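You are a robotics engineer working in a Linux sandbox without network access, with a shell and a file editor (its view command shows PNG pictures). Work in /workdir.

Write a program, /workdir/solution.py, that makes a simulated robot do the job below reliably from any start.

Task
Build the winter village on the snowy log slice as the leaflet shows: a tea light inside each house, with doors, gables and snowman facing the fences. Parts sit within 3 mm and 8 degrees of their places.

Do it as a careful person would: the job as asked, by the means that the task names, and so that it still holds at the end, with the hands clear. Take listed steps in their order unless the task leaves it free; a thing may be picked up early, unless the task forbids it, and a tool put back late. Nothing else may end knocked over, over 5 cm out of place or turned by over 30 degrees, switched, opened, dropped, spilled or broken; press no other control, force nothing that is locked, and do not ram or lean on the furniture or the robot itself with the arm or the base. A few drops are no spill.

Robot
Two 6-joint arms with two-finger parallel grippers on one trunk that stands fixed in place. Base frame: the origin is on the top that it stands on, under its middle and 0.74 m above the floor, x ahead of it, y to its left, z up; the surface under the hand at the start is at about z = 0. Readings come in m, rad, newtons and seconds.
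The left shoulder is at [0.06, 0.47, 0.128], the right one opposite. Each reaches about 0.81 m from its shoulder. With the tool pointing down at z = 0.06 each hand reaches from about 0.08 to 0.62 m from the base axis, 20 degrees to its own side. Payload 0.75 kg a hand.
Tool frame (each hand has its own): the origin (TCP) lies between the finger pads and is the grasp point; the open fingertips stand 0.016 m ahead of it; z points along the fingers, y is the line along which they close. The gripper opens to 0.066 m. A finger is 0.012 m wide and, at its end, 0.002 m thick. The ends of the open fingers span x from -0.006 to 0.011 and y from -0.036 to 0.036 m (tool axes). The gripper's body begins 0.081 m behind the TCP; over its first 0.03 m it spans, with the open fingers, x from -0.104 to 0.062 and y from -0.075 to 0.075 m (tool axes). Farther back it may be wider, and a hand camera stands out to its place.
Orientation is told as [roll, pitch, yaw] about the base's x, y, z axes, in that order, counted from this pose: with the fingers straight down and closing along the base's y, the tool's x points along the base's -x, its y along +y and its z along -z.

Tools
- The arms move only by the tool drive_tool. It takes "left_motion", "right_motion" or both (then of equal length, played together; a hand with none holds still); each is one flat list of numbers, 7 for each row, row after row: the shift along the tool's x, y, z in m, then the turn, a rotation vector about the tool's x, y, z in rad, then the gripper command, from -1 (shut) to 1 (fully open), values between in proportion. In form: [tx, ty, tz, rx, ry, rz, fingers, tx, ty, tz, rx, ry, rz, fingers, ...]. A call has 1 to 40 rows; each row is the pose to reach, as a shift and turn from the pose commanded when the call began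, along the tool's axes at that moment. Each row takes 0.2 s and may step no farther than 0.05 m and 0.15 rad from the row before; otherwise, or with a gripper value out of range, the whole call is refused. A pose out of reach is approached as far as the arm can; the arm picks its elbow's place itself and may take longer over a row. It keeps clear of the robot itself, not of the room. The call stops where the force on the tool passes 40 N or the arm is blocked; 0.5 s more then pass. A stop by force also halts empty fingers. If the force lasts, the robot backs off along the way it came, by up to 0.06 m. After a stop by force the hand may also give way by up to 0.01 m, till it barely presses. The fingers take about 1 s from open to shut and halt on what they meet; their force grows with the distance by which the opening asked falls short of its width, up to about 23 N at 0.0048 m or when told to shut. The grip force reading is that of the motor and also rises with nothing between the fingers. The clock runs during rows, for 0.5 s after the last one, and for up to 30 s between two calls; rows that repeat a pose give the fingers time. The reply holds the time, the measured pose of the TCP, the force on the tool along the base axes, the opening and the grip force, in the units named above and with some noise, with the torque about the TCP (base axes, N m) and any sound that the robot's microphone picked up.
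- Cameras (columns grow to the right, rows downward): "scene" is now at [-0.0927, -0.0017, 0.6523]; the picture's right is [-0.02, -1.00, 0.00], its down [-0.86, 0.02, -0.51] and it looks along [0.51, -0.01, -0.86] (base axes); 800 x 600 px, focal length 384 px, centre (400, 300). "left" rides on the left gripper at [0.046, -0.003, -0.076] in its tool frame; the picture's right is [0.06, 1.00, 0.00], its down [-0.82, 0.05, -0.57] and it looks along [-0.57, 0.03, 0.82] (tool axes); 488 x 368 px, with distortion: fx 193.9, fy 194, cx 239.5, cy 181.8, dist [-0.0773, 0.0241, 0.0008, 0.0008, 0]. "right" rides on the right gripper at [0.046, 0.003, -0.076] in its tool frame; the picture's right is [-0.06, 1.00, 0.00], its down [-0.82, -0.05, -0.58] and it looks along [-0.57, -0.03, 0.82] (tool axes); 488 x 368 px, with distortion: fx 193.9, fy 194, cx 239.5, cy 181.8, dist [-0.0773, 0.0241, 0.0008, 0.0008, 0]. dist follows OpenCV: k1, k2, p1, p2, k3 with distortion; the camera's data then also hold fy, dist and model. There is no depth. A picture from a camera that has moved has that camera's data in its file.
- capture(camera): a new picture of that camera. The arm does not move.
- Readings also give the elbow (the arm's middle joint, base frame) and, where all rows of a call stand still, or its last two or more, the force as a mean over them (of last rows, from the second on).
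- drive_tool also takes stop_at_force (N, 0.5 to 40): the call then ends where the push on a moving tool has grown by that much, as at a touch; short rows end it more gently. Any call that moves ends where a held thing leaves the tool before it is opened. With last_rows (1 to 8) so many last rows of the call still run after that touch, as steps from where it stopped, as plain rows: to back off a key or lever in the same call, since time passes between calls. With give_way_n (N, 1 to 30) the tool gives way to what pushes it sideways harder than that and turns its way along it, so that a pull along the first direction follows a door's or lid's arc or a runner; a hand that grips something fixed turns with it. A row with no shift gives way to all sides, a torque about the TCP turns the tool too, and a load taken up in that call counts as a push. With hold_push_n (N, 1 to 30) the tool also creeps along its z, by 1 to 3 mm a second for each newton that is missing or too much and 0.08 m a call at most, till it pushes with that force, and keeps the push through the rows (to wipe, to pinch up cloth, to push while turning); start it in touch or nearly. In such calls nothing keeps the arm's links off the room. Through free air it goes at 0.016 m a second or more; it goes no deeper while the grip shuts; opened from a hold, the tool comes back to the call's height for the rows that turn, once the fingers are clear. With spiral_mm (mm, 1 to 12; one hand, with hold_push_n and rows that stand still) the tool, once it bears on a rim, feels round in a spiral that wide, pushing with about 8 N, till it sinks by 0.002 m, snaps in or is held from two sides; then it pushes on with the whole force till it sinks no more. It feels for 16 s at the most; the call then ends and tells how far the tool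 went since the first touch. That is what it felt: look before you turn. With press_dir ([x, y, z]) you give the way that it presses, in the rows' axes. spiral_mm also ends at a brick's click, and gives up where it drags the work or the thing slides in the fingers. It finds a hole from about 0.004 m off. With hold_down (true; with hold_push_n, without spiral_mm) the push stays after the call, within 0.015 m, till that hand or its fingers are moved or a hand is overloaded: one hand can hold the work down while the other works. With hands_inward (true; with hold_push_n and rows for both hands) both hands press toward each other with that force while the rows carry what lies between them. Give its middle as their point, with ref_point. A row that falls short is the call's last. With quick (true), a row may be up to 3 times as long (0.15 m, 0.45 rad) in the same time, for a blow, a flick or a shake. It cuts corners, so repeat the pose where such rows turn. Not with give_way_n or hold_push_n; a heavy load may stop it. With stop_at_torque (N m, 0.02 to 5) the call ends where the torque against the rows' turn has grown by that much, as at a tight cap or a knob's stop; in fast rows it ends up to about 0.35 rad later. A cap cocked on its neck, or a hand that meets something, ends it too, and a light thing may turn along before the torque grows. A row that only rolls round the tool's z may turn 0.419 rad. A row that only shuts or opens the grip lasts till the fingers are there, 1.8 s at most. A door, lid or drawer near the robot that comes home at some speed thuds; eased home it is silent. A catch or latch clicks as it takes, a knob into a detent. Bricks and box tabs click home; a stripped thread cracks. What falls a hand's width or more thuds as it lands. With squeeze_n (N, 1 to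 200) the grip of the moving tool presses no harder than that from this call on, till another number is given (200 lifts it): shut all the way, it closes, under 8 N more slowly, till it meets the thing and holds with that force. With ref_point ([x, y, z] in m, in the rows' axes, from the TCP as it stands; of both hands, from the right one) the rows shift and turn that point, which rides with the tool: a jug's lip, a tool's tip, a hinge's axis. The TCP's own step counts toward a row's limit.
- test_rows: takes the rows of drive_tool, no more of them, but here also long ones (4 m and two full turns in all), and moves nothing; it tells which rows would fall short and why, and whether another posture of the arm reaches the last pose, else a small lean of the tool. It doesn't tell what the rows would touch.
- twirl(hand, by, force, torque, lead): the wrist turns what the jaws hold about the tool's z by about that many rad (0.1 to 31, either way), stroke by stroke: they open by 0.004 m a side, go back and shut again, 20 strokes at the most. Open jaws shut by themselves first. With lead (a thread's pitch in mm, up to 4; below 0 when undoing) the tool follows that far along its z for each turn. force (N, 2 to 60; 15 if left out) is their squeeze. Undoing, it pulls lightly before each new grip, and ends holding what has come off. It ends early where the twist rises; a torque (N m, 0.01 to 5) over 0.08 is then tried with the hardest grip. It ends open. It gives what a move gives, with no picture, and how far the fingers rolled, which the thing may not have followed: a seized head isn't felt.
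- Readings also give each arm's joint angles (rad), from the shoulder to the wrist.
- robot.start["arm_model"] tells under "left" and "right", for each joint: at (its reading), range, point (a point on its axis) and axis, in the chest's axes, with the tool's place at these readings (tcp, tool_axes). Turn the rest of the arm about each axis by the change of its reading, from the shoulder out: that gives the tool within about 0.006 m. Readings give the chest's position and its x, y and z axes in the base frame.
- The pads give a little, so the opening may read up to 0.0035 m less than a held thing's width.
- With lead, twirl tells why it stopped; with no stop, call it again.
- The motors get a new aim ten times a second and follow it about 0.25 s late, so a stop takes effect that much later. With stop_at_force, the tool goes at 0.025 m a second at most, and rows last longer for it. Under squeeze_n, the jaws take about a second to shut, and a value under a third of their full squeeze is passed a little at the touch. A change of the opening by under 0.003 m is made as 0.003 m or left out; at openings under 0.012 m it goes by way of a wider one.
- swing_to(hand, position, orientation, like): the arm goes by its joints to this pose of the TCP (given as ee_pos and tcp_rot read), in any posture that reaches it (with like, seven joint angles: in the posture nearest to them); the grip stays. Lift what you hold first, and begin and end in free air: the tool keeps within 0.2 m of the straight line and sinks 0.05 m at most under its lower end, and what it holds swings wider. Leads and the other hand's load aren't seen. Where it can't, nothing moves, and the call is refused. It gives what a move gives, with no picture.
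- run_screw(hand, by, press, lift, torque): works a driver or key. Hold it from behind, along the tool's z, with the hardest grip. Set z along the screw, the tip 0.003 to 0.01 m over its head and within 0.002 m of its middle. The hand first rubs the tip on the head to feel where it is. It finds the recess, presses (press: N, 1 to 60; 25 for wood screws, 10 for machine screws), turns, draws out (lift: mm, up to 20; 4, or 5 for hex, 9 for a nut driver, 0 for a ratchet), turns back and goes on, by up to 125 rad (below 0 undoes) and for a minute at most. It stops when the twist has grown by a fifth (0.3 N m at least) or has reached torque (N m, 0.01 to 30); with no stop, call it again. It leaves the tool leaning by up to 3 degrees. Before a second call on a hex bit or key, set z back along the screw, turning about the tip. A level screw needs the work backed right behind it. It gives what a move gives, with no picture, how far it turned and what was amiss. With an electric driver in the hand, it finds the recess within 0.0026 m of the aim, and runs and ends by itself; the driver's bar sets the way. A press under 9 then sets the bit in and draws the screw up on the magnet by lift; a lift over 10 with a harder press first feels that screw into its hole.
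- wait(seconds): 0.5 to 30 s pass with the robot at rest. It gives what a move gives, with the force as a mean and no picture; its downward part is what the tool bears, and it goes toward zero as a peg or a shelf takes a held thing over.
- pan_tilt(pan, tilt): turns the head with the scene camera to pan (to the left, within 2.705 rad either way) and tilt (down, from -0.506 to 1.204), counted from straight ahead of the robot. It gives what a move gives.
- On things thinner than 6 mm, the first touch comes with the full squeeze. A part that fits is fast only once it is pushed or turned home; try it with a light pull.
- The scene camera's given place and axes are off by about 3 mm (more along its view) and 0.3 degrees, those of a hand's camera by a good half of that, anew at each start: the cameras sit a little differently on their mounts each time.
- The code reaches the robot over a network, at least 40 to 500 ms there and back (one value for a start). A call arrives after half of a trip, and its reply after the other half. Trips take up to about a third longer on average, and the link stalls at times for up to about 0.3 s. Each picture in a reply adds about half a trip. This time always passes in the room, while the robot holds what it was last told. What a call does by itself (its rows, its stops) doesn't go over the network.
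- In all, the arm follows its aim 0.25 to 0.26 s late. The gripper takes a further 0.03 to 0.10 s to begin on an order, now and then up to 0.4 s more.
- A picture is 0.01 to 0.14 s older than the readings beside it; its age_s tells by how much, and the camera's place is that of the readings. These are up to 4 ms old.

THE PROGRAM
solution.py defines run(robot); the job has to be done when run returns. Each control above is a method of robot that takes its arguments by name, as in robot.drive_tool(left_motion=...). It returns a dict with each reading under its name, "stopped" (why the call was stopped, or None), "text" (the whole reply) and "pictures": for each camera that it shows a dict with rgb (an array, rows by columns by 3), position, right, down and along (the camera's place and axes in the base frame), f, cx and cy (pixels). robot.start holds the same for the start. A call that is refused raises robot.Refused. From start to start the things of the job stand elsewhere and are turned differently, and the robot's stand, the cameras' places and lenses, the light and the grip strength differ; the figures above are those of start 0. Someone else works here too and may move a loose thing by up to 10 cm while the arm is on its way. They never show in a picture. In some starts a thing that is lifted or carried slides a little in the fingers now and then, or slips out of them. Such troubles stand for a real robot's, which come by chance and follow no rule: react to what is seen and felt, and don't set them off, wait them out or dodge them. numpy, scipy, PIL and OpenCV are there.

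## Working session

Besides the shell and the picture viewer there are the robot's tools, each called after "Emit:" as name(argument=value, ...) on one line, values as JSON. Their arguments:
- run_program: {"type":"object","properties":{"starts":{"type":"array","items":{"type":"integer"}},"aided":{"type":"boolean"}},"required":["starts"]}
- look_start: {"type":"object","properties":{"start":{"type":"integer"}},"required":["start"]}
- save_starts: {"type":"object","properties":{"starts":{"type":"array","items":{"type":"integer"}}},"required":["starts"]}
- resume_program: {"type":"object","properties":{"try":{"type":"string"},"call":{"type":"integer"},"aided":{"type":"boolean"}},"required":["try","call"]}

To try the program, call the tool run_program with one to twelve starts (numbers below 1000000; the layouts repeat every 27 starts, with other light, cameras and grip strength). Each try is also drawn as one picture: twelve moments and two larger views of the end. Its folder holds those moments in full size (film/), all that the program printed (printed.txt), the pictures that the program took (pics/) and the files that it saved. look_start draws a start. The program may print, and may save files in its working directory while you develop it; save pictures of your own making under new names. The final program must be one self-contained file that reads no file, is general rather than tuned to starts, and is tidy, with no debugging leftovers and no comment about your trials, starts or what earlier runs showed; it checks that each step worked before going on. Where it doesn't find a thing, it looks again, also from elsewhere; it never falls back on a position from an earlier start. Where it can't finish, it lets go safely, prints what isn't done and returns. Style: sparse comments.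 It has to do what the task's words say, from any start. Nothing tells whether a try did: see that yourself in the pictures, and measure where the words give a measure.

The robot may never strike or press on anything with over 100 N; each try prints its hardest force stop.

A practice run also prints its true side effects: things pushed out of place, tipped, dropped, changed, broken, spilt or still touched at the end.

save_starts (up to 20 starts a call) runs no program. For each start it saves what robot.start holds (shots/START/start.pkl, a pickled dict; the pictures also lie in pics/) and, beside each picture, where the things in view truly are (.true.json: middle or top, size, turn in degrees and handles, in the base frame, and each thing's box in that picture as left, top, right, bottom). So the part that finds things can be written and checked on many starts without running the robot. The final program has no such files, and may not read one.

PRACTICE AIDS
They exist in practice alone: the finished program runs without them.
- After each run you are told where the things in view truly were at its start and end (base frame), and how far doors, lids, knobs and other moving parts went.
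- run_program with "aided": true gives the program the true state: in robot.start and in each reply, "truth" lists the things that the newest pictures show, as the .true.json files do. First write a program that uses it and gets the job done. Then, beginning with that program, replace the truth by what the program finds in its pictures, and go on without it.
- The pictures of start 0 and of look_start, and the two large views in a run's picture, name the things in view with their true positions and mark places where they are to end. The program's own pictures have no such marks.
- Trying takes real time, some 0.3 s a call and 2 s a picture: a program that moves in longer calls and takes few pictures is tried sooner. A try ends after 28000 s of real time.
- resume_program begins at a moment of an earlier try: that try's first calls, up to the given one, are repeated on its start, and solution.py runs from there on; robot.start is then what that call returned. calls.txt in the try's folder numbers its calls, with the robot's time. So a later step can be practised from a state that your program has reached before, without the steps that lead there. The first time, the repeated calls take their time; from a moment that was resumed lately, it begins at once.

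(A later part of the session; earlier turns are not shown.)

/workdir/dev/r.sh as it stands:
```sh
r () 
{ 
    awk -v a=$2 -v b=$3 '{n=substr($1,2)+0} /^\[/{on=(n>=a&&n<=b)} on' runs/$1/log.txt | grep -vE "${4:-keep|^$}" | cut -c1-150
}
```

```bash
cd /workdir; cat src/c_vision.py
```

```text
# ---------------------------------------------------------------- pictures

class View:
    """A picture without its lens distortion, and the camera's pose."""

    def __init__(self, picture, T, blockers=()):
        self.T, self.f, self.mid = T, picture['f'], np.array([picture['cx'], picture['cy']])
        self.rgb = np.ascontiguousarray(picture['rgb'])
        self.size = np.array(self.rgb.shape[1::-1])
        if picture.get('dist') is not None:
            given, plain = (np.array([[self.f, 0, self.mid[0]], [0, fy, self.mid[1]], [0, 0, 1]])
                            for fy in (picture['fy'], self.f))
            maps = cv2.initUndistortRectifyMap(given, np.array(picture['dist']), None, plain, tuple(self.size), cv2.CV_32FC1)
            self.rgb = cv2.remap(self.rgb, *maps, cv2.INTER_CUBIC)
        self.grey = self.rgb.astype(np.float32)
        self.free = np.zeros(self.rgb.shape[:2], np.uint8)
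        self.free[3:-3, 3:-3] = 1
        self.colours = None
        for quads in blockers:
            self.block(quads)

    @cached_property
    def smooth(self):
        """The picture without the bristles and snow specks of the firs."""
        return cv2.medianBlur(cv2.medianBlur(self.rgb, 7), 7).astype(np.float32)

    @cached_property
    def detail(self):
        light = np.log(self.grey.sum(2) + 60)
        return cv2.GaussianBlur(light, (0, 0), .8) - cv2.GaussianBlur(light, (0, 0), 2)

    def resembles(self, other, quads):
        """Whether another picture has the same fine detail where these faces are."""
        at = cv2.erode(np.uint8(self.cover(quads)), np.ones((5, 5))) & self.free > 0
        return self.detail[at] @ other.detail[at] > .45 * norm(self.detail[at]) * norm(other.detail[at])

    def pixels(self, P):
        """Where points in the camera's frame lie in the picture."""
        return P[..., :2] * (self.f / np.maximum(P[..., 2:], 3)) + self.mid

    def rays(self, uv):
        return np.c_[(uv - self.mid) / self.f, np.ones(len(uv))]

    def index(self, uv):
        ij = np.clip(uv + .5, 0, self.size - 1).astype(np.int32)
        return ij[..., 1] * self.size[0] + ij[..., 0]

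    def shows(self, P):
        P = apply(inv(self.T), P)
        return (self.free.ravel()[self.index(self.pixels(P))] > 0) & (P[..., 2] > 10)

    def cover(self, quads, grow=0):
        mask = np.zeros_like(self.free)
        quads = apply(inv(self.T), quads)
        for q in np.clip(self.pixels(quads[quads[..., 2].max(1) > 3]), -2e4, 2e4):
            cv2.fillConvexPoly(mask, (q * 8).astype(np.int32), 1, shift=3)
        return cv2.dilate(mask, np.ones((2 * grow + 1,) * 2, np.uint8)) > 0

    def block(self, quads):
        self.free[self.cover(quads, 3)] = 0

    def board_colours(self):
        """The colours seen where the board should be, relative to its own."""
        P = apply(inv(self.T), BOARD_POINTS[self.shows(BOARD_POINTS)])
        samples = self.grey.reshape(-1, 3)[self.index(self.pixels(P))]
        return samples[(samples[:, 1] > 25) & (samples[:, 1] < 215)] / BOARD_RGB

    def classify(self, tint):
        """How well each pixel suits each material, with the board as the measure of the light."""
        pixels, samples = self.grey.reshape(-1, 3), self.board_colours()
        samples = samples[norm(unit(samples) - tint) < .04]
        gain = tint * np.median(norm(samples if len(samples) > 8 else pixels[::50] / BOARD_RGB))
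        r, g, b = np.log(cv2.GaussianBlur(self.grey, (0, 0), .6).reshape(-1, 3) / gain.astype(np.float32) + 20).T
        shade = np.where(pixels[:, 1] > 245, 5.7, (r + g + b) / 3), r - b, g - (r + b) / 2
        odds = []
        for row in PALETTE:
            light, warm, green = (feature - mean for feature, mean in zip(shade, row))
            far = (light / row[3]) ** 2 + ((warm - row[6] * light) / row[4]) ** 2
            far = 1 + (far + ((green - row[7] * light - row[8] * warm) / row[5]) ** 2) / 5
            odds.append(row[3:6].prod() ** -.6 / (far * far * far))
        self.colours = np.minimum(400 * np.array(odds) / np.max(odds, 0), 255).astype(np.uint8)
        self.reset()

    def reset(self):
        self.known = self.colours[[BOARD, TABLE]].max(0)
        self.depth = np.where(self.free.ravel(), 5000, -5000).astype(np.int16)

    def suits(self, material, at):
        return self.colours[material, at] * np.float32(1 / 255)

    def trace(self, mesh, T, at):
        """The depth and the face of a body at these pixels."""
        return cast(apply(inv(self.T) @ T, mesh.quads), self.rays(np.c_[at % self.size[0], at // self.size[0]]))

    def explain(self, mesh, T):
        """Marks the pixels that this body accounts for, and what it hides."""
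        at = np.flatnonzero(self.cover(apply(T, mesh.quads), 1))
        for part in np.array_split(at, 1 + len(at) // 8000):
            self.depth[part] = np.minimum(self.depth[part], self.trace(mesh, T, part)[0])
        self.known[at] = np.maximum(self.known[at], self.colours[:, at][np.unique(mesh.material)].max(0))

    def question(self, area):
        """White on white shows only by its edges: in this area, only what stray edges enclose is not accounted for."""
        self.known = np.maximum(self.known, self.colours[WHITE] * area.ravel())
        area = cv2.erode(self.free * area, np.ones((5, 5)))
        sharp = cv2.morphologyEx(self.detail, cv2.MORPH_GRADIENT, np.ones((3, 3))) > .015
        stray = cv2.Canny(cv2.GaussianBlur(self.rgb, (0, 0), 1), 20, 40, L2gradient=True) * sharp * area
        for operation, size in ((cv2.MORPH_CLOSE, 41), (cv2.MORPH_OPEN, 5)):
            stray = cv2.morphologyEx(stray, operation, cv2.getStructuringElement(cv2.MORPH_ELLIPSE, (size, size)))
        self.known[(stray * area).ravel() > 0] //= 3


def tint_of(views):
    """A camera's colour cast, from the commonest colour on the board."""
    samples = unit(np.concatenate([view.board_colours() for view in views] + [np.ones((1, 3))]))
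    tint = np.median(samples, 0)
    for _ in range(4):
        far = norm(samples - tint)
        tint = unit(np.median(samples[far <= max(.04, np.median(far))], 0))
    return tint


def faces_before(view, bodies, rays):
    """The solid faces, in the camera's frame, of those bodies that may lie on the rays."""
    axis = unit(unit(rays).mean(0))
    cone = np.arccos(np.clip(unit(rays) @ axis, -1, 1)).max()
    faces = [np.zeros((0, 4, 3))]
    for mesh, T in bodies:
        T = inv(view.T) @ T
        centre = point(T, mesh.centre)
        if np.arccos(unit(centre) @ axis * .999999) < cone + np.arcsin(min(1, mesh.radius / norm(centre))) * 1.05:
            faces.append(apply(T, mesh.solid))
    return np.concatenate(faces)


def outline_of(mesh, T, step):
    """Points (camera frame) on the edges that face the camera, their direction, span and the materials beside them."""
    ends, face, twin, sharp = mesh.edges
    eye = inv(T)[:3, 3]
    facing = (mesh.normal * unit(eye - mesh.quads[:, 0])).sum(1)
    rim = (facing[twin] <= 0) | (twin < 0)
    drawn = (facing[face] > np.where(twin < 0, .15, 0)) & (rim | sharp & (facing[face] > .08) & (facing[twin] > .08))
    face, twin, rim = face[drawn], twin[drawn], rim[drawn]
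    a, b = np.moveaxis(apply(T, ends[drawn]), 1, 0)
    length = norm(unit(a) - unit(b)) / step
    count = np.ceil(length).astype(int)
    i = np.repeat(np.arange(len(a)), count)
    u = (np.arange(len(i)) - np.repeat(np.cumsum(count) - count, count) + .5) / count[i]
    outer = np.where(rim, mesh.beneath[face], mesh.material[twin])
    return a[i] + u[:, None] * (b - a)[i], (b - a)[i], mesh.trust * length[i] / count[i], mesh.material[face][i], outer[i]


class Contour:
    """The visible edges of bodies in a view, and the picture's edges that lie near each of their points."""

    def __init__(self, view, bodies, others, reach):
        camera = inv(view.T)
        found = [outline_of(mesh, camera @ T, (3 if mesh.radius < 100 else 5) / view.f) for mesh, T in bodies]
        P, along, span, inner, outer = (np.concatenate(a) for a in zip(*found))
        keep = np.flatnonzero((view.free.ravel()[view.index(view.pixels(P))] > 0) & (P[:, 2] > 10))
        if len(keep):
            rays = P[keep] / P[keep, 2:]
            keep = keep[cast(faces_before(view, bodies + others, rays), rays)[0] > P[keep, 2] - 1.5]
        self.view, self.P, self.span = view, P[keep], span[keep]
        self.inner, self.outer = inner[keep], outer[keep]
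        self.uv = view.pixels(self.P)
        tangent = unit(view.pixels(self.P + .01 * unit(along[keep])) - self.uv)
        self.normal = tangent @ [[0, 1], [-1, 0]]
        self.world = apply(view.T, self.P)
        if len(keep):
            self.scan(tangent, int(np.ceil(reach)))

    def scan(self, tangent, reach):
        view = self.view
        s = np.arange(-reach - 2, reach + 2.1, .5)
        lines = self.uv[:, None] + s[:, None] * self.normal[:, None]
        beside, bristly = np.float32([lines + k * tangent[:, None] for k in (-1, 0, 1)]), np.isin(self.inner, BRISTLES)
        left, mid, right = samples = np.array([cv2.remap(view.grey, at, None, cv2.INTER_CUBIC) for at in beside])
        if bristly.any():
            samples[:, bristly] = [cv2.remap(view.smooth, at[bristly], None, cv2.INTER_CUBIC) for at in beside]
        profile = (left + mid + right) / 3
        blinded = (profile[:, abs(s) < 2, 1].min(1) > 245) & np.isin(self.inner, (WHITE, CREAM))
        self.span[blinded] *= .2
        across = norm(profile[:, 2:] - profile[:, :-2])
        slant = norm(right - left)[:, 1:-1] / 2
        before, peak, after = across[:, 2:-4], across[:, 3:-3], across[:, 4:-2]
        at = view.index(lines)
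        free = view.free.ravel()[at]
        is_peak = (peak >= before) & (peak > after) & (free[:, 2:-6] & free[:, 6:-2] > 0)
        self.offset = s[4:-4] + .25 * (before - after) / np.minimum(before - 2 * peak + after, -1e-6) * is_peak
        # Bright faces glare over their edges.
        near, far = profile[:, 2:-6, 1], profile[:, 6:-2, 1]
        self.offset += .3 * (far - near) / (far + near + 1) + .15 * np.sign(far - near) * (np.maximum(far, near) > 250)
        floor = 3 + .025 * norm(profile[:, 4:-4])
        self.strength = is_peak * peak ** 2 / (peak ** 2 + floor ** 2 + 4 * slant[:, 3:-3] ** 2)
        if view.colours is not None:
            inner, outer = (view.suits(m[:, None], at) for m in (self.inner, self.outer))
            a, b = np.s_[:, 1:-7], np.s_[:, 7:-1]
            fits = np.where((self.inner == self.outer)[:, None], .6 * np.minimum(inner[a], inner[b]),
                            np.maximum(inner[a] * (1 - .7 * inner[b]), (self.outer >= 0)[:, None] * outer[b] * (1 - .7 * outer[a])))
            self.strength *= .2 + .8 * fits

    def errors(self, M, width):
        """After the motion M: the points, how far the matching edges lie from them, and how well they match."""
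        world = apply(M, self.world)
        P = apply(inv(self.view.T), world)
        gap = self.offset - ((self.view.pixels(P) - self.uv) * self.normal).sum(1)[:, None]
        weight = self.strength ** 2 * np.exp(-.5 * (gap / width) ** 2)
        total = weight.sum(1)
        slope = np.c_[self.normal, -(self.normal * P[:, :2]).sum(1) / P[:, 2]] * (self.view.f / P[:, 2:])
        return world, slope @ self.view.T[:3, :3].T, (weight * gap).sum(1) / (total + 1e-9), total / (total + .06)


def refine(bodies, views, sigma, frame=None, others=(), widths=(5, 2.5, 1.3, .8), start=np.eye(4)):
    """Moves rigidly joined bodies onto the pictures' edges; sigma tells how far they may be off, in a frame.
    Returns the motion and what the pictures tell about it."""
    frame = shift(point(bodies[0][1], bodies[0][0].centre)) if frame is None else rigid(frame)
    M, seen = start, np.zeros((6, 6))
    for width in widths:
        contours = [Contour(v, [(mesh, M @ T) for mesh, T in bodies], list(others), 2.2 * width) for v in views]
        base = inv(M)
        for _ in range(4):
            seen, pull = np.zeros((6, 6)), np.zeros(6)
            for c in contours:
                if len(c.P):
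                    world, slope, gap, weight = c.errors(M @ base, width)
                    slope = slope @ frame[:3, :3]
                    J = np.c_[slope, np.cross(apply(inv(frame), world), slope)]
                    weight = weight * c.span / (.3 + width ** 2)
                    seen += J.T @ (J * weight[:, None])
                    pull += J.T @ (gap * weight)
            step = np.linalg.solve(seen + np.diag(sigma ** -2), pull - twist(inv(frame) @ M @ frame) / sigma ** 2)
            M = rigid(frame @ from_twist(step) @ inv(frame) @ M)
    return M, seen


def climb(score, sigma, rounds=6, count=300):
    """The best-scoring twist, found by sampling ever closer around the good ones."""
    mean, best = np.zeros(len(sigma)), np.zeros(len(sigma))
    for _ in range(rounds):
        tried = np.r_[[best], mean + RANDOM.standard_normal((count, len(sigma))) * sigma]
        good = tried[np.argsort(-score(tried))[:count // 8]]
        mean, best, sigma = good.mean(0), good[0], .25 * sigma + .75 * good.std(0)
    return best


def align_camera(view, bodies, sigma):
    """Corrects the view's pose by fixed bodies: by colour, then by edges. Returns what the edges tell of it."""
    rays = view.rays(np.argwhere(view.free[::10, ::10])[:, ::-1] * 10.)
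    depth, face = cast(np.concatenate([apply(inv(view.T) @ T, mesh.quads) for mesh, T in bodies]), rays)
    hit = np.isfinite(depth)
    P, material = rays[hit] * depth[hit, None], np.concatenate([mesh.material for mesh, _ in bodies])[face[hit]]
    material = np.where(material == SNOW, WHITE, material)
    weight = 1 / np.sqrt(np.bincount(material)[material] + 20)

    def score(v):
        at = view.index(view.pixels(apply(from_twist(v), P)))
        return np.where(view.free.ravel()[at], view.suits(material, at), .5) @ weight

    start = view.T @ from_twist(climb(score, sigma * [.3, .3, .3, 1, 1, 1])) @ inv(view.T)
    M, seen = refine(bodies, [view], sigma, view.T, widths=(6, 4, 2.5, 1.3, .8), start=start)
    view.T = inv(M) @ view.T
    return seen


# ---------------------------------------------------------------- finding things

def evidence(mesh, T, views, count=72):
    """For each pose, the area of the pictures that the body would newly account for."""
    points, materials, areas = mesh.looks
    gain = np.zeros(len(T))
    for view in views:
        C = np.float32(inv(view.T) @ T)
        centre = point(C, mesh.centre)
        i = np.flatnonzero((abs(view.pixels(centre) - view.mid) < .6 * view.size).all(1) & (centre[:, 2] > 30))
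        look = (-(centre[i, None] @ C[i, :3, :3])[:, 0] @ DIRECTIONS.T).argmax(1)
        P = apply(C[i], points[look, :count])
        at = view.index(view.pixels(P))
        seen = view.depth[at] > P[..., 2] - 12
        weight = areas[look] * np.minimum(1, view.f * 1.6 / centre[i, 2])
        material = materials[look, :count]
        suits, known = view.suits(material, at), view.known[at] * np.float32(1 / 255)
        gain[i] += weight * (seen * TELLING[material] * (suits * (1 - known) - .5 * known * (1 - suits))).mean(1)
    return gain


def occupied(views, spots):
    """Those of the spots where most views show something that is not yet accounted for."""
    odd, seen = np.zeros((2, len(spots)))
    for view in views:
        P = apply(inv(view.T), spots)
        at = view.index(view.pixels(P))
        shown = (view.depth[at] > P[:, 2]) & (P[:, 2] > 30)
        odd, seen = odd + shown * (view.known[at] < 128), seen + shown
    return spots[odd > .5 * seen + .2]


def varied(T, mesh, count):
    """The first of these poses that differ from one another, only a few for one place."""
    centres, upright, open_, kept = point(T, mesh.centre), T[:, 2, 2] > .9999, np.ones(len(T), bool), []
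    crowd = np.zeros(len(T))
    while len(kept) < count and open_.any():
        i = open_.argmax()
        near = norm(centres - centres[i]) < 24
        crowd += near
        open_ &= (crowd < 3 + count // 12) & ~(near & (T[:, :3, 2] @ T[i, :3, 2] > .75) & (upright == upright[i]))
        kept.append(i)
    return T[kept]


def search(mesh, views, spots, ground):
    """The best poses of a body, bred from random ways to rest on the spots."""
    count, feet = 5000, thinned(mesh.corners, 10)
    lean = RANDOM.choice([0, 0, 0, 0, 20, 33, 90, 90, 103, 135, 180], count) * DEG
    spin = RANDOM.integers(0, 4, count) * np.pi / 2 + (lean < 1) * RANDOM.uniform(0, 2, count)
    T = (shift(RANDOM.choice(spots, count) * [1, 1, -9]) @ turn(Z, RANDOM.uniform(0, 2 * np.pi, count)) @ turn(Y, lean)
         @ turn(Z, spin) @ shift(-mesh.centre))
    for keep, step, detail in ((48, 1, 18), (36, .9, 24), (24, .7, 36), (18, .6, 36), (12, .5, 48), (11, .4, 72),
                               (9, .25, 72), (8, .15, 72), (8, 0, 72)):
        P = apply(T, feet)
        floor = np.minimum(ground.height(P), BOARD_HEIGHT + SLICE_HEIGHT)
        sunk = (floor - P[..., 2]).max(1)
        T[:, 2, 3] += sunk - np.clip(sunk, -5, np.where(floor.max(1) > BOARD_HEIGHT, 10, 2))
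        order = np.argsort(-evidence(mesh, T, views, detail) * (1 + .04 * T[:, 2, 2] + .04 * (T[:, 2, 2] > .9999)))
        T = varied(T[order], mesh, keep)
        if step:
            T = np.tile(T, (max(20, 360 // keep), 1, 1))
            change = RANDOM.standard_normal((len(T), 6)) * spread(6, 6, 4, 14, 14, 30) * step
            change *= RANDOM.random(change.shape) < [.7, .7, .5, .4, .4, .6]
            change[:keep] = 0
            centre = shift(point(T, mesh.centre))
            T = centre @ from_twist(change) @ inv(centre) @ T
    return T


def likely_poses(mesh, T, view, frame, sigma):
    """Those of many poses, strewn around T in a frame, that suit the picture's colours best."""
    changes = RANDOM.standard_normal((3000, 6)) * sigma * RANDOM.uniform(.5, 2, (3000, 1))
    poses = frame @ from_twist(changes) @ inv(frame) @ T
    return poses[np.argsort(-evidence(mesh, poses, [view]))[:8]]


def agreement(bodies, views, others=()):
    """The length of the bodies' edges that the views confirm, and the length that should show."""
    found = due = 1e-6
    for view in views:
        contour = Contour(view, bodies, list(others), 2)
        if len(contour.P):
            found, due = found + contour.span @ contour.errors(np.eye(4), .7)[3], due + contour.span.sum()
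    return np.array([found, due])


def likeness(mesh, T, views):
    """For each pose, how well the pictures' colours suit the body, in log units."""
    total = np.zeros(len(T))
    for i, view in itertools.product(range(len(T)), views):
        at = np.flatnonzero(view.cover(apply(T[i], mesh.solid), 1))
        depth, face = view.trace(mesh, T[i], at)
        seen = depth < view.depth[at] + 6
        suits = view.suits(mesh.material[face[seen]], at[seen])
        total[i] += np.log(.1 + suits).sum() + .8 * seen.sum()
    return total


def face_marks(mesh, T, views):
    """For each turn of the snowman, a count of the marks that stand out beside them, less those that should and don't."""
    marks = np.concatenate([point(turn(Z, (heading + np.array([-17, 0, 17])) * DEG), [-radius, 0, height])
                            for radius, height, heading in COAL + CARROT])
    telling, total = np.repeat([(-10, 0, 0), (14, 0, -14)], (len(COAL), len(CARROT)), 0)[:, None], 0
    for view in views:
        C = inv(view.T) @ T
        P = apply(C, marks)
        light = np.log(cv2.remap(view.grey, np.float32(view.pixels(P)), None, cv2.INTER_LINEAR) + 20)
        left, mid, right = np.moveaxis((light.reshape(len(T), -1, 3, 3) * telling).sum(-1), -1, 0)
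        P = P[:, 1::3].reshape(-1, 3)
        front = cast(apply(C[0], mesh.quads[mesh.material != ORANGE]), P / P[:, 2:])[0]
        seen = (np.minimum(front, view.depth[view.index(view.pixels(P))]) > P[:, 2] - 1.5) * np.minimum(1, .7 * view.f / P[:, 2])
        total += (seen.reshape(mid.shape) * (np.tanh(np.maximum(mid - np.maximum(left, right), 0)) - .25)).sum(1)
    return total


def fitted(mesh, T, views, others, ground):
    """The pose that the edges give, upright where that suits nearly as well, and the share of edges confirmed."""
    views = [v for v in views if v.shows(point(T, mesh.centre)[None])[0]]
    T = refine([(mesh, T)], views, spread(4, 4, 4, 8, 8, 10), others=others, widths=(3, 2, 1.3, .8))[0] @ T
    centre, skin = point(T, mesh.centre), apply(T, mesh.skin)
    heights = ground.including([body for body in others if norm(body[1][:3, 3] - centre) < 130 and body[0].radius < 100]).height(skin)
    sunk = np.mean(skin[:, 2] < heights - np.where(heights > BOARD_HEIGHT, 12, 3))
    share = np.divide(*agreement([(mesh, T)], views, others)) - sunk
    floor = ground.height(centre)
    floor = BOARD_HEIGHT if floor == RACK_HEIGHT else floor
    if abs(T[2, 2]) > .94 and abs(centre[2] - mesh.centre[2] - floor) < (18 if floor < 20 else 9):
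        up = shift([*centre[:2], floor]) @ turn(Z, np.arctan2(T[1, 0], T[0, 0])) @ shift(mesh.centre * [-1, -1, 0])
        up = refine([(mesh, up)], views, spread(3, 3, .05, .02, .02, 8), others=others, widths=(2, 1.3, .8))[0] @ up
        up_share = np.divide(*agreement([(mesh, up)], views, others)) + .08 - sunk
        if up_share > share:
            return up, up_share
    return T, share


def table_spots(ground, *heights):
    spots = level(np.mgrid[70:650:5, -580:580:5].reshape(2, -1).T, 0)
    spots[:, 2] = ground.height(spots)
    return np.concatenate([spots[spots[:, 2] < 50] + height * Z for height in heights])


def find(kinds, views, others, ground, least):
    """Poses for as many of these kinds of part as show with the least score, the clearest first."""
    spots = table_spots(ground, 8, 22, 55)
    left, others, best, found, tried = list(kinds), list(others), {}, [], 0
    while left:
        kind = max(left, key=lambda k: best[k][0] if k in best else np.inf)
        mesh = MESHES[kind]
        if kind in best and best[kind][0] <= least:
            if len(found) == tried:
                break
            best, tried = {}, len(found)
        elif kind in best and evidence(mesh, best[kind][2][None], views)[0] > .85 * best[kind][1]:
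            note('score', kind, best[kind][0])
            T = best.pop(kind)[2]
            kind = max((k for k in left if k.split()[-1] == kind.split()[-1] == 'roof' or k == kind),
                       key=lambda k: likeness(MESHES[k], T[None], views)[0])
            left.remove(kind)
            found.append((kind, T))
            others.append((MESHES[kind], T))
            for view in views:
                view.explain(MESHES[kind], T)
            continue
        spots = occupied(views, spots)
        best[kind] = 0, 0, None
        on_slice = ground.height(spots) > RACK_HEIGHT
        for T in (T for region in (~on_slice, on_slice) if region.any() for T in search(mesh, views, spots[region], ground)):
            if .36 * evidence(mesh, T[None], views)[0] > best[kind][0]:
                T, share = fitted(mesh, T, views, others, ground)
                gain = evidence(mesh, T[None], views)[0]
                best[kind] = max(best[kind], (gain * np.clip(share - .28, 0, .4), gain, T), key=lambda b: b[0])
    return found
```

```bash
cd /workdir; cat src/b_models.py; cat dev/sn7.py
```

```text
# ---------------------------------------------------------------- shapes

(BOARD, TABLE, WHITE, CREAM, SNOW, RED, BLUE, YELLOW, BLACK, BARK, RUST, WOOD, HOLE, FIR, TEAL, GREEN, ORANGE, DARK,
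 OTHER) = range(19)

# In log units: brightness, red over blue and green over both; their spreads; the slopes between them.
PALETTE = np.float32([
    [4.8, -.112, -.004, .28, .034, .014, -.06, -.012, 0], [4.7, .162, -.011, .42, .048, .015, -.05, -.02, 0],
    [5.45, .012, .003, .38, .044, .014, -.046, -.013, .07], [5.1, .092, .02, .42, .04, .014, -.054, -.007, .1],
    [5.8, .005, -.004, .26, .04, .015, -.05, -.018, 0], [4.35, .78, -.345, .42, .19, .046, -.155, .013, -.37],
    [4.5, -.55, -.012, .42, .19, .028, .06, .007, -.04], [5.1, .52, .125, .4, .15, .036, -.11, .014, .25],
    [4, 0, -.01, .32, .08, .02, 0, 0, 0], [4.2, .235, -.034, .32, .085, .018, .1, 0, -.03],
    [4.6, .49, -.036, .3, .075, .016, -.09, 0, .066], [5.05, .41, .023, .42, .13, .021, -.077, 0, .077],
    [5.25, .31, .03, .38, .08, .015, .066, .01, .138], [4.2, -.039, .144, .42, .05, .056, 0, -.022, -.14],
    [4.3, -.33, .225, .5, .13, .03, -.1, -.025, -.457], [4.7, -.39, .3, .35, .1, .025, -.2, -.033, -.44],
    [5, .7, 0, .38, .2, .04, 0, 0, 0], [4, .22, .04, .3, .13, .08, 0, .04, -.2], [4.6, 0, 0, 1, .4, .2, 0, 0, 0]])
BOARD_RGB, BRISTLES = np.array([100, 107, 115]), (FIR, TEAL)
TELLING = np.float32([{YELLOW: 2.5, BLACK: .5}.get(material, 1) for material in range(len(PALETTE))])
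SCATTER = np.arange(1, 301)[:, None] * [.7548777, .5698403] % 1
DIRECTIONS = (turn(Z, np.arange(140) * 2.399963) @ turn(Y, np.arccos(np.linspace(.993, -.993, 140))))[:, :3, 2]


def cast(quads, rays):
    """Depth and index of the nearest face on each ray from the origin."""
    normal = np.cross(quads[:, 2] - quads[:, 0], quads[:, 3] - quads[:, 1])
    offset = (normal * quads[:, 0]).sum(1)
    front = np.flatnonzero(offset < 0)
    if not len(front) or not len(rays):
        return np.full(len(rays), np.inf), np.zeros(len(rays), int)
    q, rays = quads[front], rays.astype(np.float32)
    sides = np.cross(q, np.roll(q, -1, 1)).astype(np.float32)
    near = rays @ (normal[front] / offset[front, None]).astype(np.float32).T
    for k in range(4):
        near *= rays @ sides[:, k].T <= 0
    best = near.argmax(1)
    near = near[np.arange(len(rays)), best]
    return np.where(near > 0, 1 / np.maximum(near, 1e-9), np.inf), front[best]


class Mesh:
    """Quads with their material and, for painted marks, the material beneath."""

    def __init__(self, *groups, trust=1.):
        self.trust = trust
        faces = [f for g in groups for f in g]
        self.quads = np.array([f[0] for f in faces], float)
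        self.material = np.array([f[1] for f in faces])
        self.beneath = np.array([f[2] for f in faces])
        self.corners = np.unique(self.quads.reshape(-1, 3).round(2), axis=0)
        self.centre = (self.corners.min(0) + self.corners.max(0)) / 2
        self.radius = norm(self.corners - self.centre).max()
        self.normal = unit(np.cross(self.quads[:, 2] - self.quads[:, 0], self.quads[:, 3] - self.quads[:, 1]))
        self.solid = self.quads[self.beneath < 0]

    @cached_property
    def edges(self):
        """Directed edges: their ends, their face, the face across them and whether they show face-on."""
        owner = {}
        for f, quad in enumerate(self.quads.round(2).tolist()):
            for a, b in zip(quad, quad[1:] + quad[:1]):
                if a != b:
                    owner[tuple(a), tuple(b)] = f
        face = np.array(list(owner.values()))
        twin = np.array([owner.get((b, a), -1) for a, b in owner])
        crease = ((self.normal[face] * self.normal[twin]).sum(1) < .7) & ~np.isin(self.material[face], BRISTLES)
        sharp = (twin < 0) | (face < twin) & (crease | (self.material[face] != self.material[twin]))
        return np.array(list(owner)), face, twin, sharp

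    @cached_property
    def skin(self):
        """Points all over the surface, some 3 mm apart."""
        points = []
        for a, b, c, d in self.solid:
            u = np.linspace(0, 1, 2 + int(max(norm(b - a), norm(c - d)) / 2.5))[:, None, None]
            v = np.linspace(0, 1, 2 + int(max(norm(d - a), norm(c - b)) / 2.5))[:, None]
            points.append(((1 - v) * (a + u * (b - a)) + v * (d + u * (c - d))).reshape(-1, 3))
        return thinned(np.concatenate([self.corners] + points), 2)

    @cached_property
    def looks(self):
        """From each of the directions: evenly spread points that show, their materials and the area in view."""
        points, materials, areas = [], [], []
        for direction in DIRECTIONS:
            eye = shift(self.centre + 900 * direction) @ facing(-direction)
            quads = apply(inv(eye), self.quads)
            flat_view = (quads[..., :2] / quads[..., 2:]).reshape(-1, 2)
            rays = level(flat_view.min(0) + SCATTER * np.ptp(flat_view, axis=0), 1)
            depth, face = cast(quads, rays)
            hit = np.resize(np.flatnonzero(depth < np.inf), 72)
            points.append(apply(eye, rays[hit] * depth[hit, None]))
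            materials.append(self.material[face[hit]])
            areas.append((depth < np.inf).mean() * np.ptp(flat_view, axis=0).prod() * 900 ** 2)
        return np.float32(points), np.array(materials), np.array(areas)


def thinned(points, cell):
    return points[np.unique(np.floor(points / cell), axis=0, return_index=True)[1]]


def moved(faces, T):
    return [(apply(T, np.array(q, float)), m, b) for q, m, b in faces]


def around(faces, quarters):
    return [f for k in quarters for f in moved(faces, turn(Z, k * np.pi / 2))]


def skinned(rings, materials):
    """Faces between successive anticlockwise rings."""
    return [(np.array([a[i - 1], a[i], b[i], b[i - 1]]), m, -1)
            for a, b, m in zip(rings, rings[1:], materials) for i in range(len(a))]


def flat(ring, material, beneath=-1):
    return [([ring[0], ring[i], ring[i + 1], ring[min(i + 2, len(ring) - 1)]], material, beneath)
            for i in range(1, len(ring) - 1, 2)]


def level(outline, z):
    return np.c_[outline, np.full(len(outline), z)]


SQUARE = np.array([[1., 1], [-1, 1], [-1, -1], [1, -1]])
ROUND = circle(20) * 1.008
OVAL = circle(12) * 1.02
OBLONG = circle(24)[1::2] * 1.02 + np.repeat([(0, 1), (0, -1)], 6, 0)


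def loft(outline, material, *profile):
    """A body whose outline is scaled along (size, height[, material from there on]) steps."""
    materials = list(itertools.accumulate(profile, lambda m, p: p[2] if len(p) > 2 else m, initial=material))[1:]
    rings = [level(outline * p[0], p[1]) for p in profile]
    faces = skinned(rings, materials)
    if (rings[0] != rings[-1]).any():
        faces += flat(rings[0][::-1], material) + flat(rings[-1], materials[-1])
    return faces


def block(material, x, y, z, top=None):
    outline = SQUARE * np.r_[np.diff(x), np.diff(y)] / 2 + [np.mean(x), np.mean(y)]
    return loft(outline, material, (1, z[0]), (1, z[1], material if top is None else top))


def upright(outline, x):
    """An anticlockwise (y, z) outline on the plane at x."""
    return np.c_[np.full(len(outline), x), outline]


def plate(outline, half, material, face=None):
    rings = [upright(outline, -half), upright(outline, half)]
    face = material if face is None else face
    return skinned(rings, [material]) + flat(rings[0][::-1], face) + flat(rings[1], face)


def mark(outline, size, at, x, material, beneath):
    return flat(upright(outline * size + at, x + .05), material, beneath)


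def ball(radius, height, angles):
    return [(radius * np.cos(a * DEG), height + radius * np.sin(a * DEG)) for a in angles]


def house_mesh(colour):
    def windows(y):
        return [f for s in (-y, y) for f in mark(OVAL if colour == CREAM else SQUARE, (5.2, 5.8), (s, 27.7), 24, YELLOW, colour)]
    return Mesh(loft(SQUARE, colour, (21, 0), (24, 0), (24, 46), (21, 46), (21, 0)), around(windows(9.6), (0, 1, 3)),
                around(windows(15.4) + mark(SQUARE, (6.5, 13), (0, 16), 24, DARK, colour), [2]))


def roof_mesh(colour):
    slab = plate(np.array([[27.8, 6], [29.3, 7.8], [0, 39.5], [0, 36.3]]), 25.5, WHITE)
    del slab[3]
    return Mesh(loft(SQUARE, WOOD, (20.4, 0), (20.4, 6)), plate(np.array([[-27.5, 6], [27.5, 6], [0, 36]]), 25, WHITE, colour),
                around(slab + mark(OVAL, (5, 5), (0, 17), 25, YELLOW, colour), (0, 2)))


def fir_mesh(colour, *profile):
    return Mesh(loft(ROUND, WOOD, (8, 0), (8, 20)), loft(OVAL, colour, *profile), trust=.5)


# Distance from the snowman's axis, height and heading of its eyes and buttons, and of two points in its nose.
COAL, CARROT = ((8.8, 42.5, -23), (8.8, 42.5, 23), (12.3, 25.5, 0), (12.4, 19, 0)), ((10, 40, 0), (12.5, 40, 0))


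def snowman_mesh():
    def ahead(faces, height, heading=0):
        return moved(faces, shift(height * Z) @ turn(Z, heading * DEG) @ turn(Y, -np.pi / 2))

    face = ahead(loft(circle(6), ORANGE, (1.5, 7.5), (.5, 14.5)), 40)
    for radius, height, heading in COAL:
        face += ahead(loft(circle(6), BLACK, *ball(1.2, radius, (-30, 10, 60))), height, heading)
    return Mesh(face, loft(ROUND, WHITE, (9.8, 0), *ball(12.9, 22, (-38, -12, 12, 36, 54)), (7.3, 32.6, RED), (8.8, 33),
                           (8.8, 34.6), (7, 35.2, WHITE), *ball(9, 41, (-12, 10)), (7.9, 45.1, BLACK), (9.6, 45.2),
                           (9.6, 46.6), (6.2, 46.7), (6.2, 56)))


def fence_mesh():
    picket = loft(SQUARE, RUST, ((2, 3), 10.5), ((2, 3), 31), ((2, .1), 34))[:-2]
    picket = [(q, WOOD if np.cross(q[2] - q[0], q[3] - q[1])[2] > 1 else m, b) for q, m, b in picket]
    return Mesh(block(RUST, (-2, 2), (-28, 28), (0, 10.5)), *[moved(picket, shift(y * Y)) for y in range(-25, 26, 10)],
                *[block(RUST, (-.9, .9), (y - 3, y + 3), z) for z in ((14.5, 17.5), (24.8, 27.5)) for y in range(-20, 21, 10)])


MESHES = {
    'tea light': Mesh(loft(ROUND, WHITE, (17.5, 0), (17.5, 18), (15.5, 20)),
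                      loft(OVAL, YELLOW, (2, 22), (3.7, 26), (3.4, 30), (1, 36))),
    'red house': house_mesh(RED), 'white house': house_mesh(CREAM), 'blue house': house_mesh(BLUE),
    'red roof': roof_mesh(RED), 'white roof': roof_mesh(CREAM), 'blue roof': roof_mesh(BLUE),
    'tower': Mesh(loft(SQUARE, CREAM, (13, 0), (13, 84.2)), loft(SQUARE, WOOD, (5, 84.2), (5, 92)),
                  around(mark(OVAL, 7.1, (0, 72.7), 13, BLUE, CREAM)
                         + mark(OBLONG, 4, (0, 48.4), 13, YELLOW, CREAM), range(4))),
    'spire': Mesh(loft(SQUARE, DARK, (14.5, 0), (14.5, 12, GREEN), (8, 22), (.8, 52.5)),
                  loft(OVAL, YELLOW, *ball(2.4, 55, (-70, -25, 25, 70)))),
    'green fir': fir_mesh(FIR, (12.6, 21), (18.5, 26.5), (11.5, 54.5), (2.3, 82.5)),
    'teal fir': fir_mesh(TEAL, (12.2, 21), (14, 27), (8.7, 43.5), (2, 60)),
    'lamp': Mesh(loft(OVAL, BLACK, (7, 0), (7, 12), (2, 20), (2, 50), (5.5, 52, YELLOW), (7.8, 66.4, BLACK), (8.7, 66.5),
                      (.5, 74))),
    'snowman': snowman_mesh(), 'fence': fence_mesh(),
}

# The slice's frame is at the middle of its top; x points away from the fences.
SLICE_SIZE, SLICE_HEIGHT, CHAMFER, BOARD_HEIGHT, RACK_HEIGHT = np.array([110, 155]), 30, 1.6, 12, 20
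RECESSES = {
    'red': ((20, 88), SQUARE * 24.6), 'white': ((60, 12), SQUARE * 24.6), 'blue': ((18, -94), SQUARE * 24.6),
    'tower': ((68, -42), SQUARE * 13.5), 'back': ((76, 68), ROUND * 8.5), 'left': ((-36, 112), ROUND * 8.5),
    'right': ((-42, -108), ROUND * 8.5), 'lamp': ((-16, -30), ROUND * 7.5), 'snowman': ((-20, 22), ROUND * 10.5),
    'left slot': ((-72, 48), SQUARE * (2.55, 28.6)), 'right slot': ((-72, -48), SQUARE * (2.55, 28.6)),
}
SNOW_LINE = circle(36) * SLICE_SIZE * (.97 + .022 * circle(36)[:, :1])
SLICE = Mesh(loft(circle(36) * SLICE_SIZE + [2, 0], BARK, (1, -SLICE_HEIGHT), (1, -CHAMFER, WOOD)),
             flat(level(SNOW_LINE, 0), SNOW, WOOD), trust=.03)
HOLES = Mesh(*[flat(level(outline + at, .05 - CHAMFER), HOLE, SNOW) for at, outline in RECESSES.values()])

# The board's frame is on the table, under the middle of the slice's place.
BOARD_POSE, BOARD_X, BOARD_Y = shift([330, 0, 0]), (-170, 150), (-400, 400)
RACKS = (((-132, -108), (-383, -217)), ((-28, 8), (-288, -188)), ((-38, -2), (187, 223)), ((-28, 8), (257, 293)))
BOARD_POINTS = level(np.mgrid[-160:145:10, -390:395:10].reshape(2, -1).T, BOARD_HEIGHT)
BOARD_POINTS = apply(BOARD_POSE, BOARD_POINTS[norm(BOARD_POINTS[:, :2] / (SLICE_SIZE + 20)) > 1])
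BOARD_MESH = Mesh(block(WOOD, BOARD_X, BOARD_Y, (0, BOARD_HEIGHT), BOARD), *[block(WOOD, *r, (BOARD_HEIGHT, RACK_HEIGHT)) for r in RACKS], trust=.5)

# The leaflet's frame is on the table, at the middle of its foot; it stands somewhere along the board's far edge.
LEAFLET_POSE, LEAFLET_LEAN = BOARD_POSE @ shift(173 * X), turn(Y, 30 * DEG)
LEAFLET = Mesh(moved(block(WHITE, (0, 3), (-215, 215), (0, 304)), LEAFLET_LEAN), block(WHITE, (3, 180), (-212, 212), (0, 3)), trust=0)
# Middle and half size of what overhangs the table: the leaflet's sheet, and the window from its sill up.
SHEET, WINDOW = (LEAFLET_LEAN @ shift([4, 0, 152]), (8, 216, 154)), (shift([680, 330, 556]), (42, 460, 400))
TABLE_MESH = Mesh(block(TABLE, (-430, 350), (-640, 630), (-5, 0)), trust=0)
ARM_BASES = Mesh(*[moved(loft(OVAL, OTHER, (104, 0), (104, 22), (80, 23), (80, 95), (60, 100), (60, 200)), shift([60, y, 0]))
                   for y in (-470, 470)], loft(OVAL, OTHER, (48, 0), (48, 20), (26, 25), (26, 300)))

# The hand, in the tool's frame; PAD is the middle of the finger pads.
FINGER = Mesh(skinned([np.array([[x1, y1, z], [x0, y1, z], [x0, 0, z], [x1, 0, z]]) for z, x0, x1, y1 in (
    (-81, -25, 21, 24), (-56, -33, 31, 24), (-40, -28, 22, 23), (-20, -18, 14, 17), (0, -9, 11, 9), (16.5, -2, 8, 2))],
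    [OTHER] * 5))
HAND = Mesh(block(OTHER, (-38, 25), (-75, 75), (-110, -81)), block(OTHER, (30, 62), (-22, 22), (-110, -70)),
            block(OTHER, (-115, -30), (-27, 27), (-145, -95)), block(OTHER, (-38, 38), (-38, 38), (-230, -110)))
FINGER_POINTS = np.r_[thinned(FINGER.skin[FINGER.skin[:, 2] > -10], 4), thinned(FINGER.skin, 9), FINGER.corners]
FINGER_TIP = FINGER.corners[FINGER.corners[:, 2] > 16]
HAND_POINTS = np.r_[thinned(HAND.skin, 18), HAND.corners]
PAD, OPEN = np.array([3, 0, 10.5]), 66


def both(finger, width):
    one = finger + np.multiply.outer(width, Y / 2)[..., None, :]
    return np.concatenate([one, one * [1, -1, 1]], np.ndim(width))


from ch import *
E={e['id']:e for e in pickle.load(open('/workdir/cache/tsf.pk','rb'))};I=[]
for id,id0 in (('024.108:508',)*2,('024.108:511','024.108:508'),('024.109:513',)*2,('024.109:516','024.109:513')):
    e=E[id];s,p=mkscene(e);v=mkview(e);tool=e['tool'];pads=tool@shift(PAD);taken=tool@E[id0]['as_taken'];O=s.bodies(p);R=[];t=time.time()
    for i in range(250):
        T=pads@from_twist(np.random.randn(6)*spread(3,.3,3,2,10,1))@inv(pads)@taken
        T=refine([(p.mesh,T)],[v],spread(3,1,3,3,8,3),pads,O,CLOSE)[0]@T;f,d=agreement([(p.mesh,T)],[v],O);R.append((f/d,d,T))
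    R.sort(key=lambda r:-r[0]);print(id,(time.time()-t)/250)
    for r in R[:2]+R[4:40:8]: print('  ',round(r[0],2),round(r[1]),(twist(inv(pads)@r[2]@inv(taken)@pads)/spread(1,1,1,1,1,1)).round(1),r[2][:3,3].round(1),evidence(p.mesh,r[2][None],[v]),likeness(p.mesh,r[2][None],[v]))
    I.append(tag(draw(v,[(p.mesh,R[0][2])],O,n=400,gain=1.1),e['id']))
sheet(I,4)
```

```bash
cd /workdir; source dev/r.sh; grep -n "snowman" runs/024_start108/log.txt | grep -v "keep\|score" | cut -c1-230 | sed -n 1,60p; cat dev/ch.py | head -60
```

```text
56:[38] found snowman <134.3 -162.2 0.0 yaw -109.8 tilt 0.0>
508:[478] orient snowman -2.21 <134.3 -162.2 0.0 yaw 40.2 tilt 0.0> 0
509:[480] look snowman [1.4 1.0 0.3 -0.0 0.0 -0.5] 0.45 0.45 151.78
510:[480] orient snowman -10.28 <135.7 -161.1 0.3 yaw 39.7 tilt 0.0> 1
511:[482] look snowman [-0.2 -0.1 0.1 0.0 0.0 0.2] 0.45 0.45 154.26
512:[482] orient snowman -69.06 <135.4 -161.2 0.5 yaw 39.8 tilt 0.0> 2
513:[482] PLAN 15 snowman 3.82 True right 47.40 39.40 <136.7 -160.2 34.8 yaw 39.8 tilt 7.5> <309.7 21.8 67.8 yaw 0.2 tilt 7.6>
514:[484] look snowman [-0.1 -0.0 0.2 -0.0 0.0 0.4] 0.45 0.45 172.38
517:[487] look snowman [-0.3 -0.1 0.5 -0.0 0.0 -0.6] 0.44 0.44 215.82
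520:[490] grip snowman [0.2 -0.3 -0.3 -0.0 0.2 0.3] 24.80 25.40
521:[492] hold snowman [0.5 -0.1 -0.3 -0.4 0.5 0.0] 0.39 [1.1 0.0 -0.6 -0.6 1.6 -0.1] 0.38 new
522:[492] PLAN 15 snowman 2.49 True right 25.80 39.80 <135.4 -162.3 58.0 yaw 39.5 tilt 7.1> <310.4 21.9 67.4 yaw 0.1 tilt 8.3>
523:[494] hold snowman [0.3 -0.1 -0.4 -0.3 0.1 0.0] 0.55 [0.4 -0.1 -0.6 -0.3 0.0 0.1] 0.55 same
527:[497] hold snowman [0.2 -0.2 -0.3 -0.3 0.1 0.3] 0.54 [0.3 -0.2 -0.5 -0.3 0.0 0.5] 0.53 same
539:[508] hold snowman [-1.4 0.3 -0.1 -0.1 -0.0 -0.3] 0.20 [1.4 0.3 1.3 -0.3 20.9 -2.5] 0.44 new
542:[508] PECK snowman 0 [-0.1 -0.5 0.1 0.2 -0.3 0.1] [316.1 21.6] 10 [-5.6 0.7 0.8 -0.6 20.7 3.1]
543:[509] PLAN 15 snowman 3.25 True right 26.20 40.20 <313.2 23.1 68.0 yaw 0.4 tilt 7.9> <306.1 21.8 68.9 yaw -2.9 tilt 28.5>
544:[511] hold snowman [0.6 -0.2 0.5 -0.5 -0.9 0.6] 0.42 [-1.3 -0.3 -3.4 0.5 -12.6 0.8] 0.45 new
548:[514] hold snowman [0.4 -0.0 0.5 -0.9 -1.1 0.7] 0.38 [-1.3 -0.4 -3.3 0.5 -12.6 0.7] 0.41 same
560:[525] hold snowman [-1.3 0.2 -0.5 -0.2 0.2 0.6] 0.16 [-1.5 -0.6 -1.8 5.3 8.6 -3.6] 0.42 new
563:[525] PECK snowman 0 [-0.0 0.2 -0.0 -0.4 -0.2 -0.0] [311.9 26.5] 10 [-1.9 -2.8 2.8 -7.5 10.1 1.5]
564:[526] PLAN 15 snowman 3.83 True right 25.80 39.80 <308.2 23.4 68.8 yaw -1.4 tilt 27.4> <304.4 22.0 66.2 yaw -5.0 tilt 37.8>
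565:[528] hold snowman [0.0 0.1 -0.0 -0.3 0.2 0.7] 0.42 [-0.7 -0.0 0.8 -0.0 -0.6 1.4] 0.43 same
569:[531] hold snowman [0.1 0.0 -0.1 0.1 -0.0 0.3] 0.40 [-5.1 -0.1 4.1 -0.7 -10.2 -0.4] 0.35 same
577:[538] hold snowman [0.7 -0.8 0.4 -0.5 -0.9 0.3] 0.34 [-2.5 -0.3 1.6 -1.3 -11.7 -0.3] 0.38 new
579:[538] PECK snowman 0 [0.4 0.5 -0.1 1.1 0.0 0.5] [307.8 23.0] 10 [-1.6 -0.6 -4.7 -1.7 -0.6 -0.9]
581:[542] orient snowman 0.00 <306.3 22.0 29.1 yaw 143.2 tilt 1.8> 0
582:[544] look snowman [-0.5 0.4 -0.0 0.0 -0.0 0.1] 0.11 0.11 141.60
583:Setback: the snowman is no longer where it was
640:[608] found snowman <306.2 28.1 58.2 yaw -9.9 tilt 98.9>
642:[608] PLAN 15 snowman 13.12 False left 47.40 39.40 <273.3 30.0 59.6 yaw 174.2 tilt 46.7> <376.3 353.6 44.3 yaw 60.0 tilt 52.5>
643:[610] look snowman [-0.5 -0.1 0.2 0.4 -0.5 -0.2] 0.54 0.54 132.12
646:[613] look snowman [0.0 -0.2 0.3 -0.2 -1.3 0.2] 0.57 0.57 156.80
648:[615] grip snowman [1.0 0.6 -0.8 -0.1 -0.1 0.1] 24.80 25.40
649:[617] hold snowman [-0.7 -0.1 0.3 0.1 -0.6 -0.1] 0.52 [-1.3 -0.1 1.0 0.0 -0.7 0.0] 0.53 new
650:[617] PLAN 15 snowman 9.64 False left 25.80 39.80 <272.5 30.3 79.4 yaw 173.8 tilt 48.6> <376.6 354.2 44.2 yaw 59.9 tilt 51.8>
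651:[619] hold snowman [-0.3 -0.1 0.1 -0.0 -0.4 -0.0] 0.46 [-0.2 -0.1 1.5 -0.0 -1.1 0.0] 0.48 new
654:[627] look snowman [-0.5 -0.9 1.0 -0.0 0.0 -0.2] 0.55 0.55 172.27
655:[627] orient snowman 0.00 <380.0 357.3 13.0 yaw -115.8 tilt 0.0> 0
656:[629] look snowman [1.2 2.8 -0.0 -0.0 -0.0 0.6] 0.51 0.51 165.12
657:[629] orient snowman -22.82 <381.2 360.1 13.0 yaw -61.1 tilt 0.0> 1
658:[631] look snowman [-0.8 -0.3 0.1 0.0 -0.0 0.8] 0.60 0.60 158.85
659:[631] orient snowman -10.75 <380.4 359.8 13.1 yaw -60.3 tilt 0.0> 2
660:[633] look snowman [0.7 -1.2 -0.0 0.0 -0.0 0.5] 0.66 0.66 129.42
661:[633] orient snowman -56.58 <381.1 358.6 13.1 yaw -59.9 tilt 0.0> 2
662:[633] PLAN 15 snowman 3.61 True left 47.40 39.40 <381.5 357.9 47.2 yaw -59.5 tilt 7.6> <310.0 22.2 66.7 yaw 0.0 tilt 7.5>
663:[635] look snowman [-0.1 0.1 0.2 0.0 -0.0 -1.4] 0.59 0.59 171.32
665:[637] look snowman [-0.0 0.3 0.1 0.0 -0.0 0.7] 0.60 0.60 209.93
668:[640] grip snowman [0.1 0.8 -0.6 -0.6 -0.2 0.4] 25.20 25.40
669:[642] hold snowman [0.0 -0.1 -0.1 -0.6 0.1 0.6] 0.52 [-0.1 -0.1 0.2 -0.6 0.2 0.5] 0.52 new
670:[642] PLAN 15 snowman 2.31 True left 26.20 40.20 <378.7 358.5 68.8 yaw -59.8 tilt 7.1> <310.1 22.5 66.0 yaw 0.6 tilt 7.4>
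671:[644] hold snowman [-0.0 -0.2 -0.0 -0.7 0.1 0.4] 0.52 [-0.0 -0.1 -0.0 -0.8 0.2 0.5] 0.53 same
675:[647] hold snowman [0.0 -0.2 -0.1 -0.6 0.1 0.4] 0.52 [0.1 -0.2 -0.2 -0.7 0.0 0.4] 0.52 same
684:[655] hold snowman [0.4 -0.1 -0.1 -0.2 0.6 0.4] 0.45 [0.8 -0.2 -0.2 -0.0 1.5 0.7] 0.45 same
686:[655] PECK snowman 0 [0.1 -0.1 -0.0 -1.0 0.0 0.3] [308.7 22.5] 10 [-0.7 -0.5 0.1 0.8 0.9 -0.3]
688:[659] orient snowman 0.00 <307.4 22.0 32.3 yaw 167.7 tilt 1.3> 0
689:[661] look snowman [0.9 0.6 0.1 -0.0 -0.0 -0.3] 0.48 0.48 146.93
690:[661] orient snowman -1.39 <308.3 22.6 32.4 yaw -36.6 tilt 1.3> 0
691:[663] look snowman [-0.8 0.7 -0.1 0.0 0.0 -1.0] 0.43 0.43 147.39
692:[663] orient snowman -51.17 <307.5 23.3 32.3 yaw -1.7 tilt 1.3> 1
from dv import *
def events(run): return pickle.load(open(f'/workdir/cache/{run}.pkl','rb'))
def allev(pat='*'):
    out=[]
    for f in sorted(glob.glob(f'/workdir/cache/{pat}.pkl')):
        for e in pickle.load(open(f,'rb')):
            e['run']=f.split('/')[-1][:-4];e['id']=e['run'].replace('_start','.')+':'+str(e['n']);e['kind']=e['parts'][e['me']][0] if e['me'] is not None else '';out.append(e)
    return out
def mkview(e):
    v=View(e['pic'],e['cam'],[apply(e['tool'],both(FINGER.quads,e['width']))]);v.classify(e['tint']);return v
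_S=Scene()
def mkscene(e):
    import copy
    s=copy.copy(_S);s.village=e['village'];s.parts=[Part(k,T) for k,T in e['parts']];s.built={i:s.parts[j] for i,j in e['built'].items()}
    return s,(s.parts[e['me']] if e['me'] is not None else None)
def sheet(I,n=6,name='ov'):
    I=list(I);n=min(n,len(I));I+=[I[0]*0]*(-len(I)%n)
    cv2.imwrite(f'/workdir/pics/{name}.jpg',np.vstack([np.hstack(I[i:i+n]) for i in range(0,len(I),n)])[...,::-1])
def tag(im,t): cv2.putText(im,t,(3,14),0,.45,(255,255,0),1);return im
def loadsv(run):
    d=pickle.load(open(f'/workdir/cache/sv/{run}.pkl','rb'));V=[]
    for p in d['views']:
        v=View(p,p['T']);v.free=p['free'];v.classify(p['tint']);V.append(v)
    s=Scene();s.village,s.leaflet=d['village'],d['leaflet'];s.ground=Relief.of_room(s.board,s.village,s.leaflet)
    return s,V,d
def loadup(name):
    d=pickle.load(open(f'/workdir/cache/up/{name}.pkl','rb'));V=[]
    for p in d['views']:
        v=View(p,p['T']);v.free=p['free'];v.classify(p['tint']);V.append(v)
    s=Scene();s.village,s.leaflet=d['village'],d['leaflet'];s.ground=Relief.of_room(s.board,s.village,s.leaflet)
    for k,T,h in d['parts']: s.parts.append(Part(k,T));s.parts[-1].in_hand=h;s.parts[-1].oriented=True
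    s.built={i:s.parts[j] for i,j in d['built'].items()}
    return s,V
```

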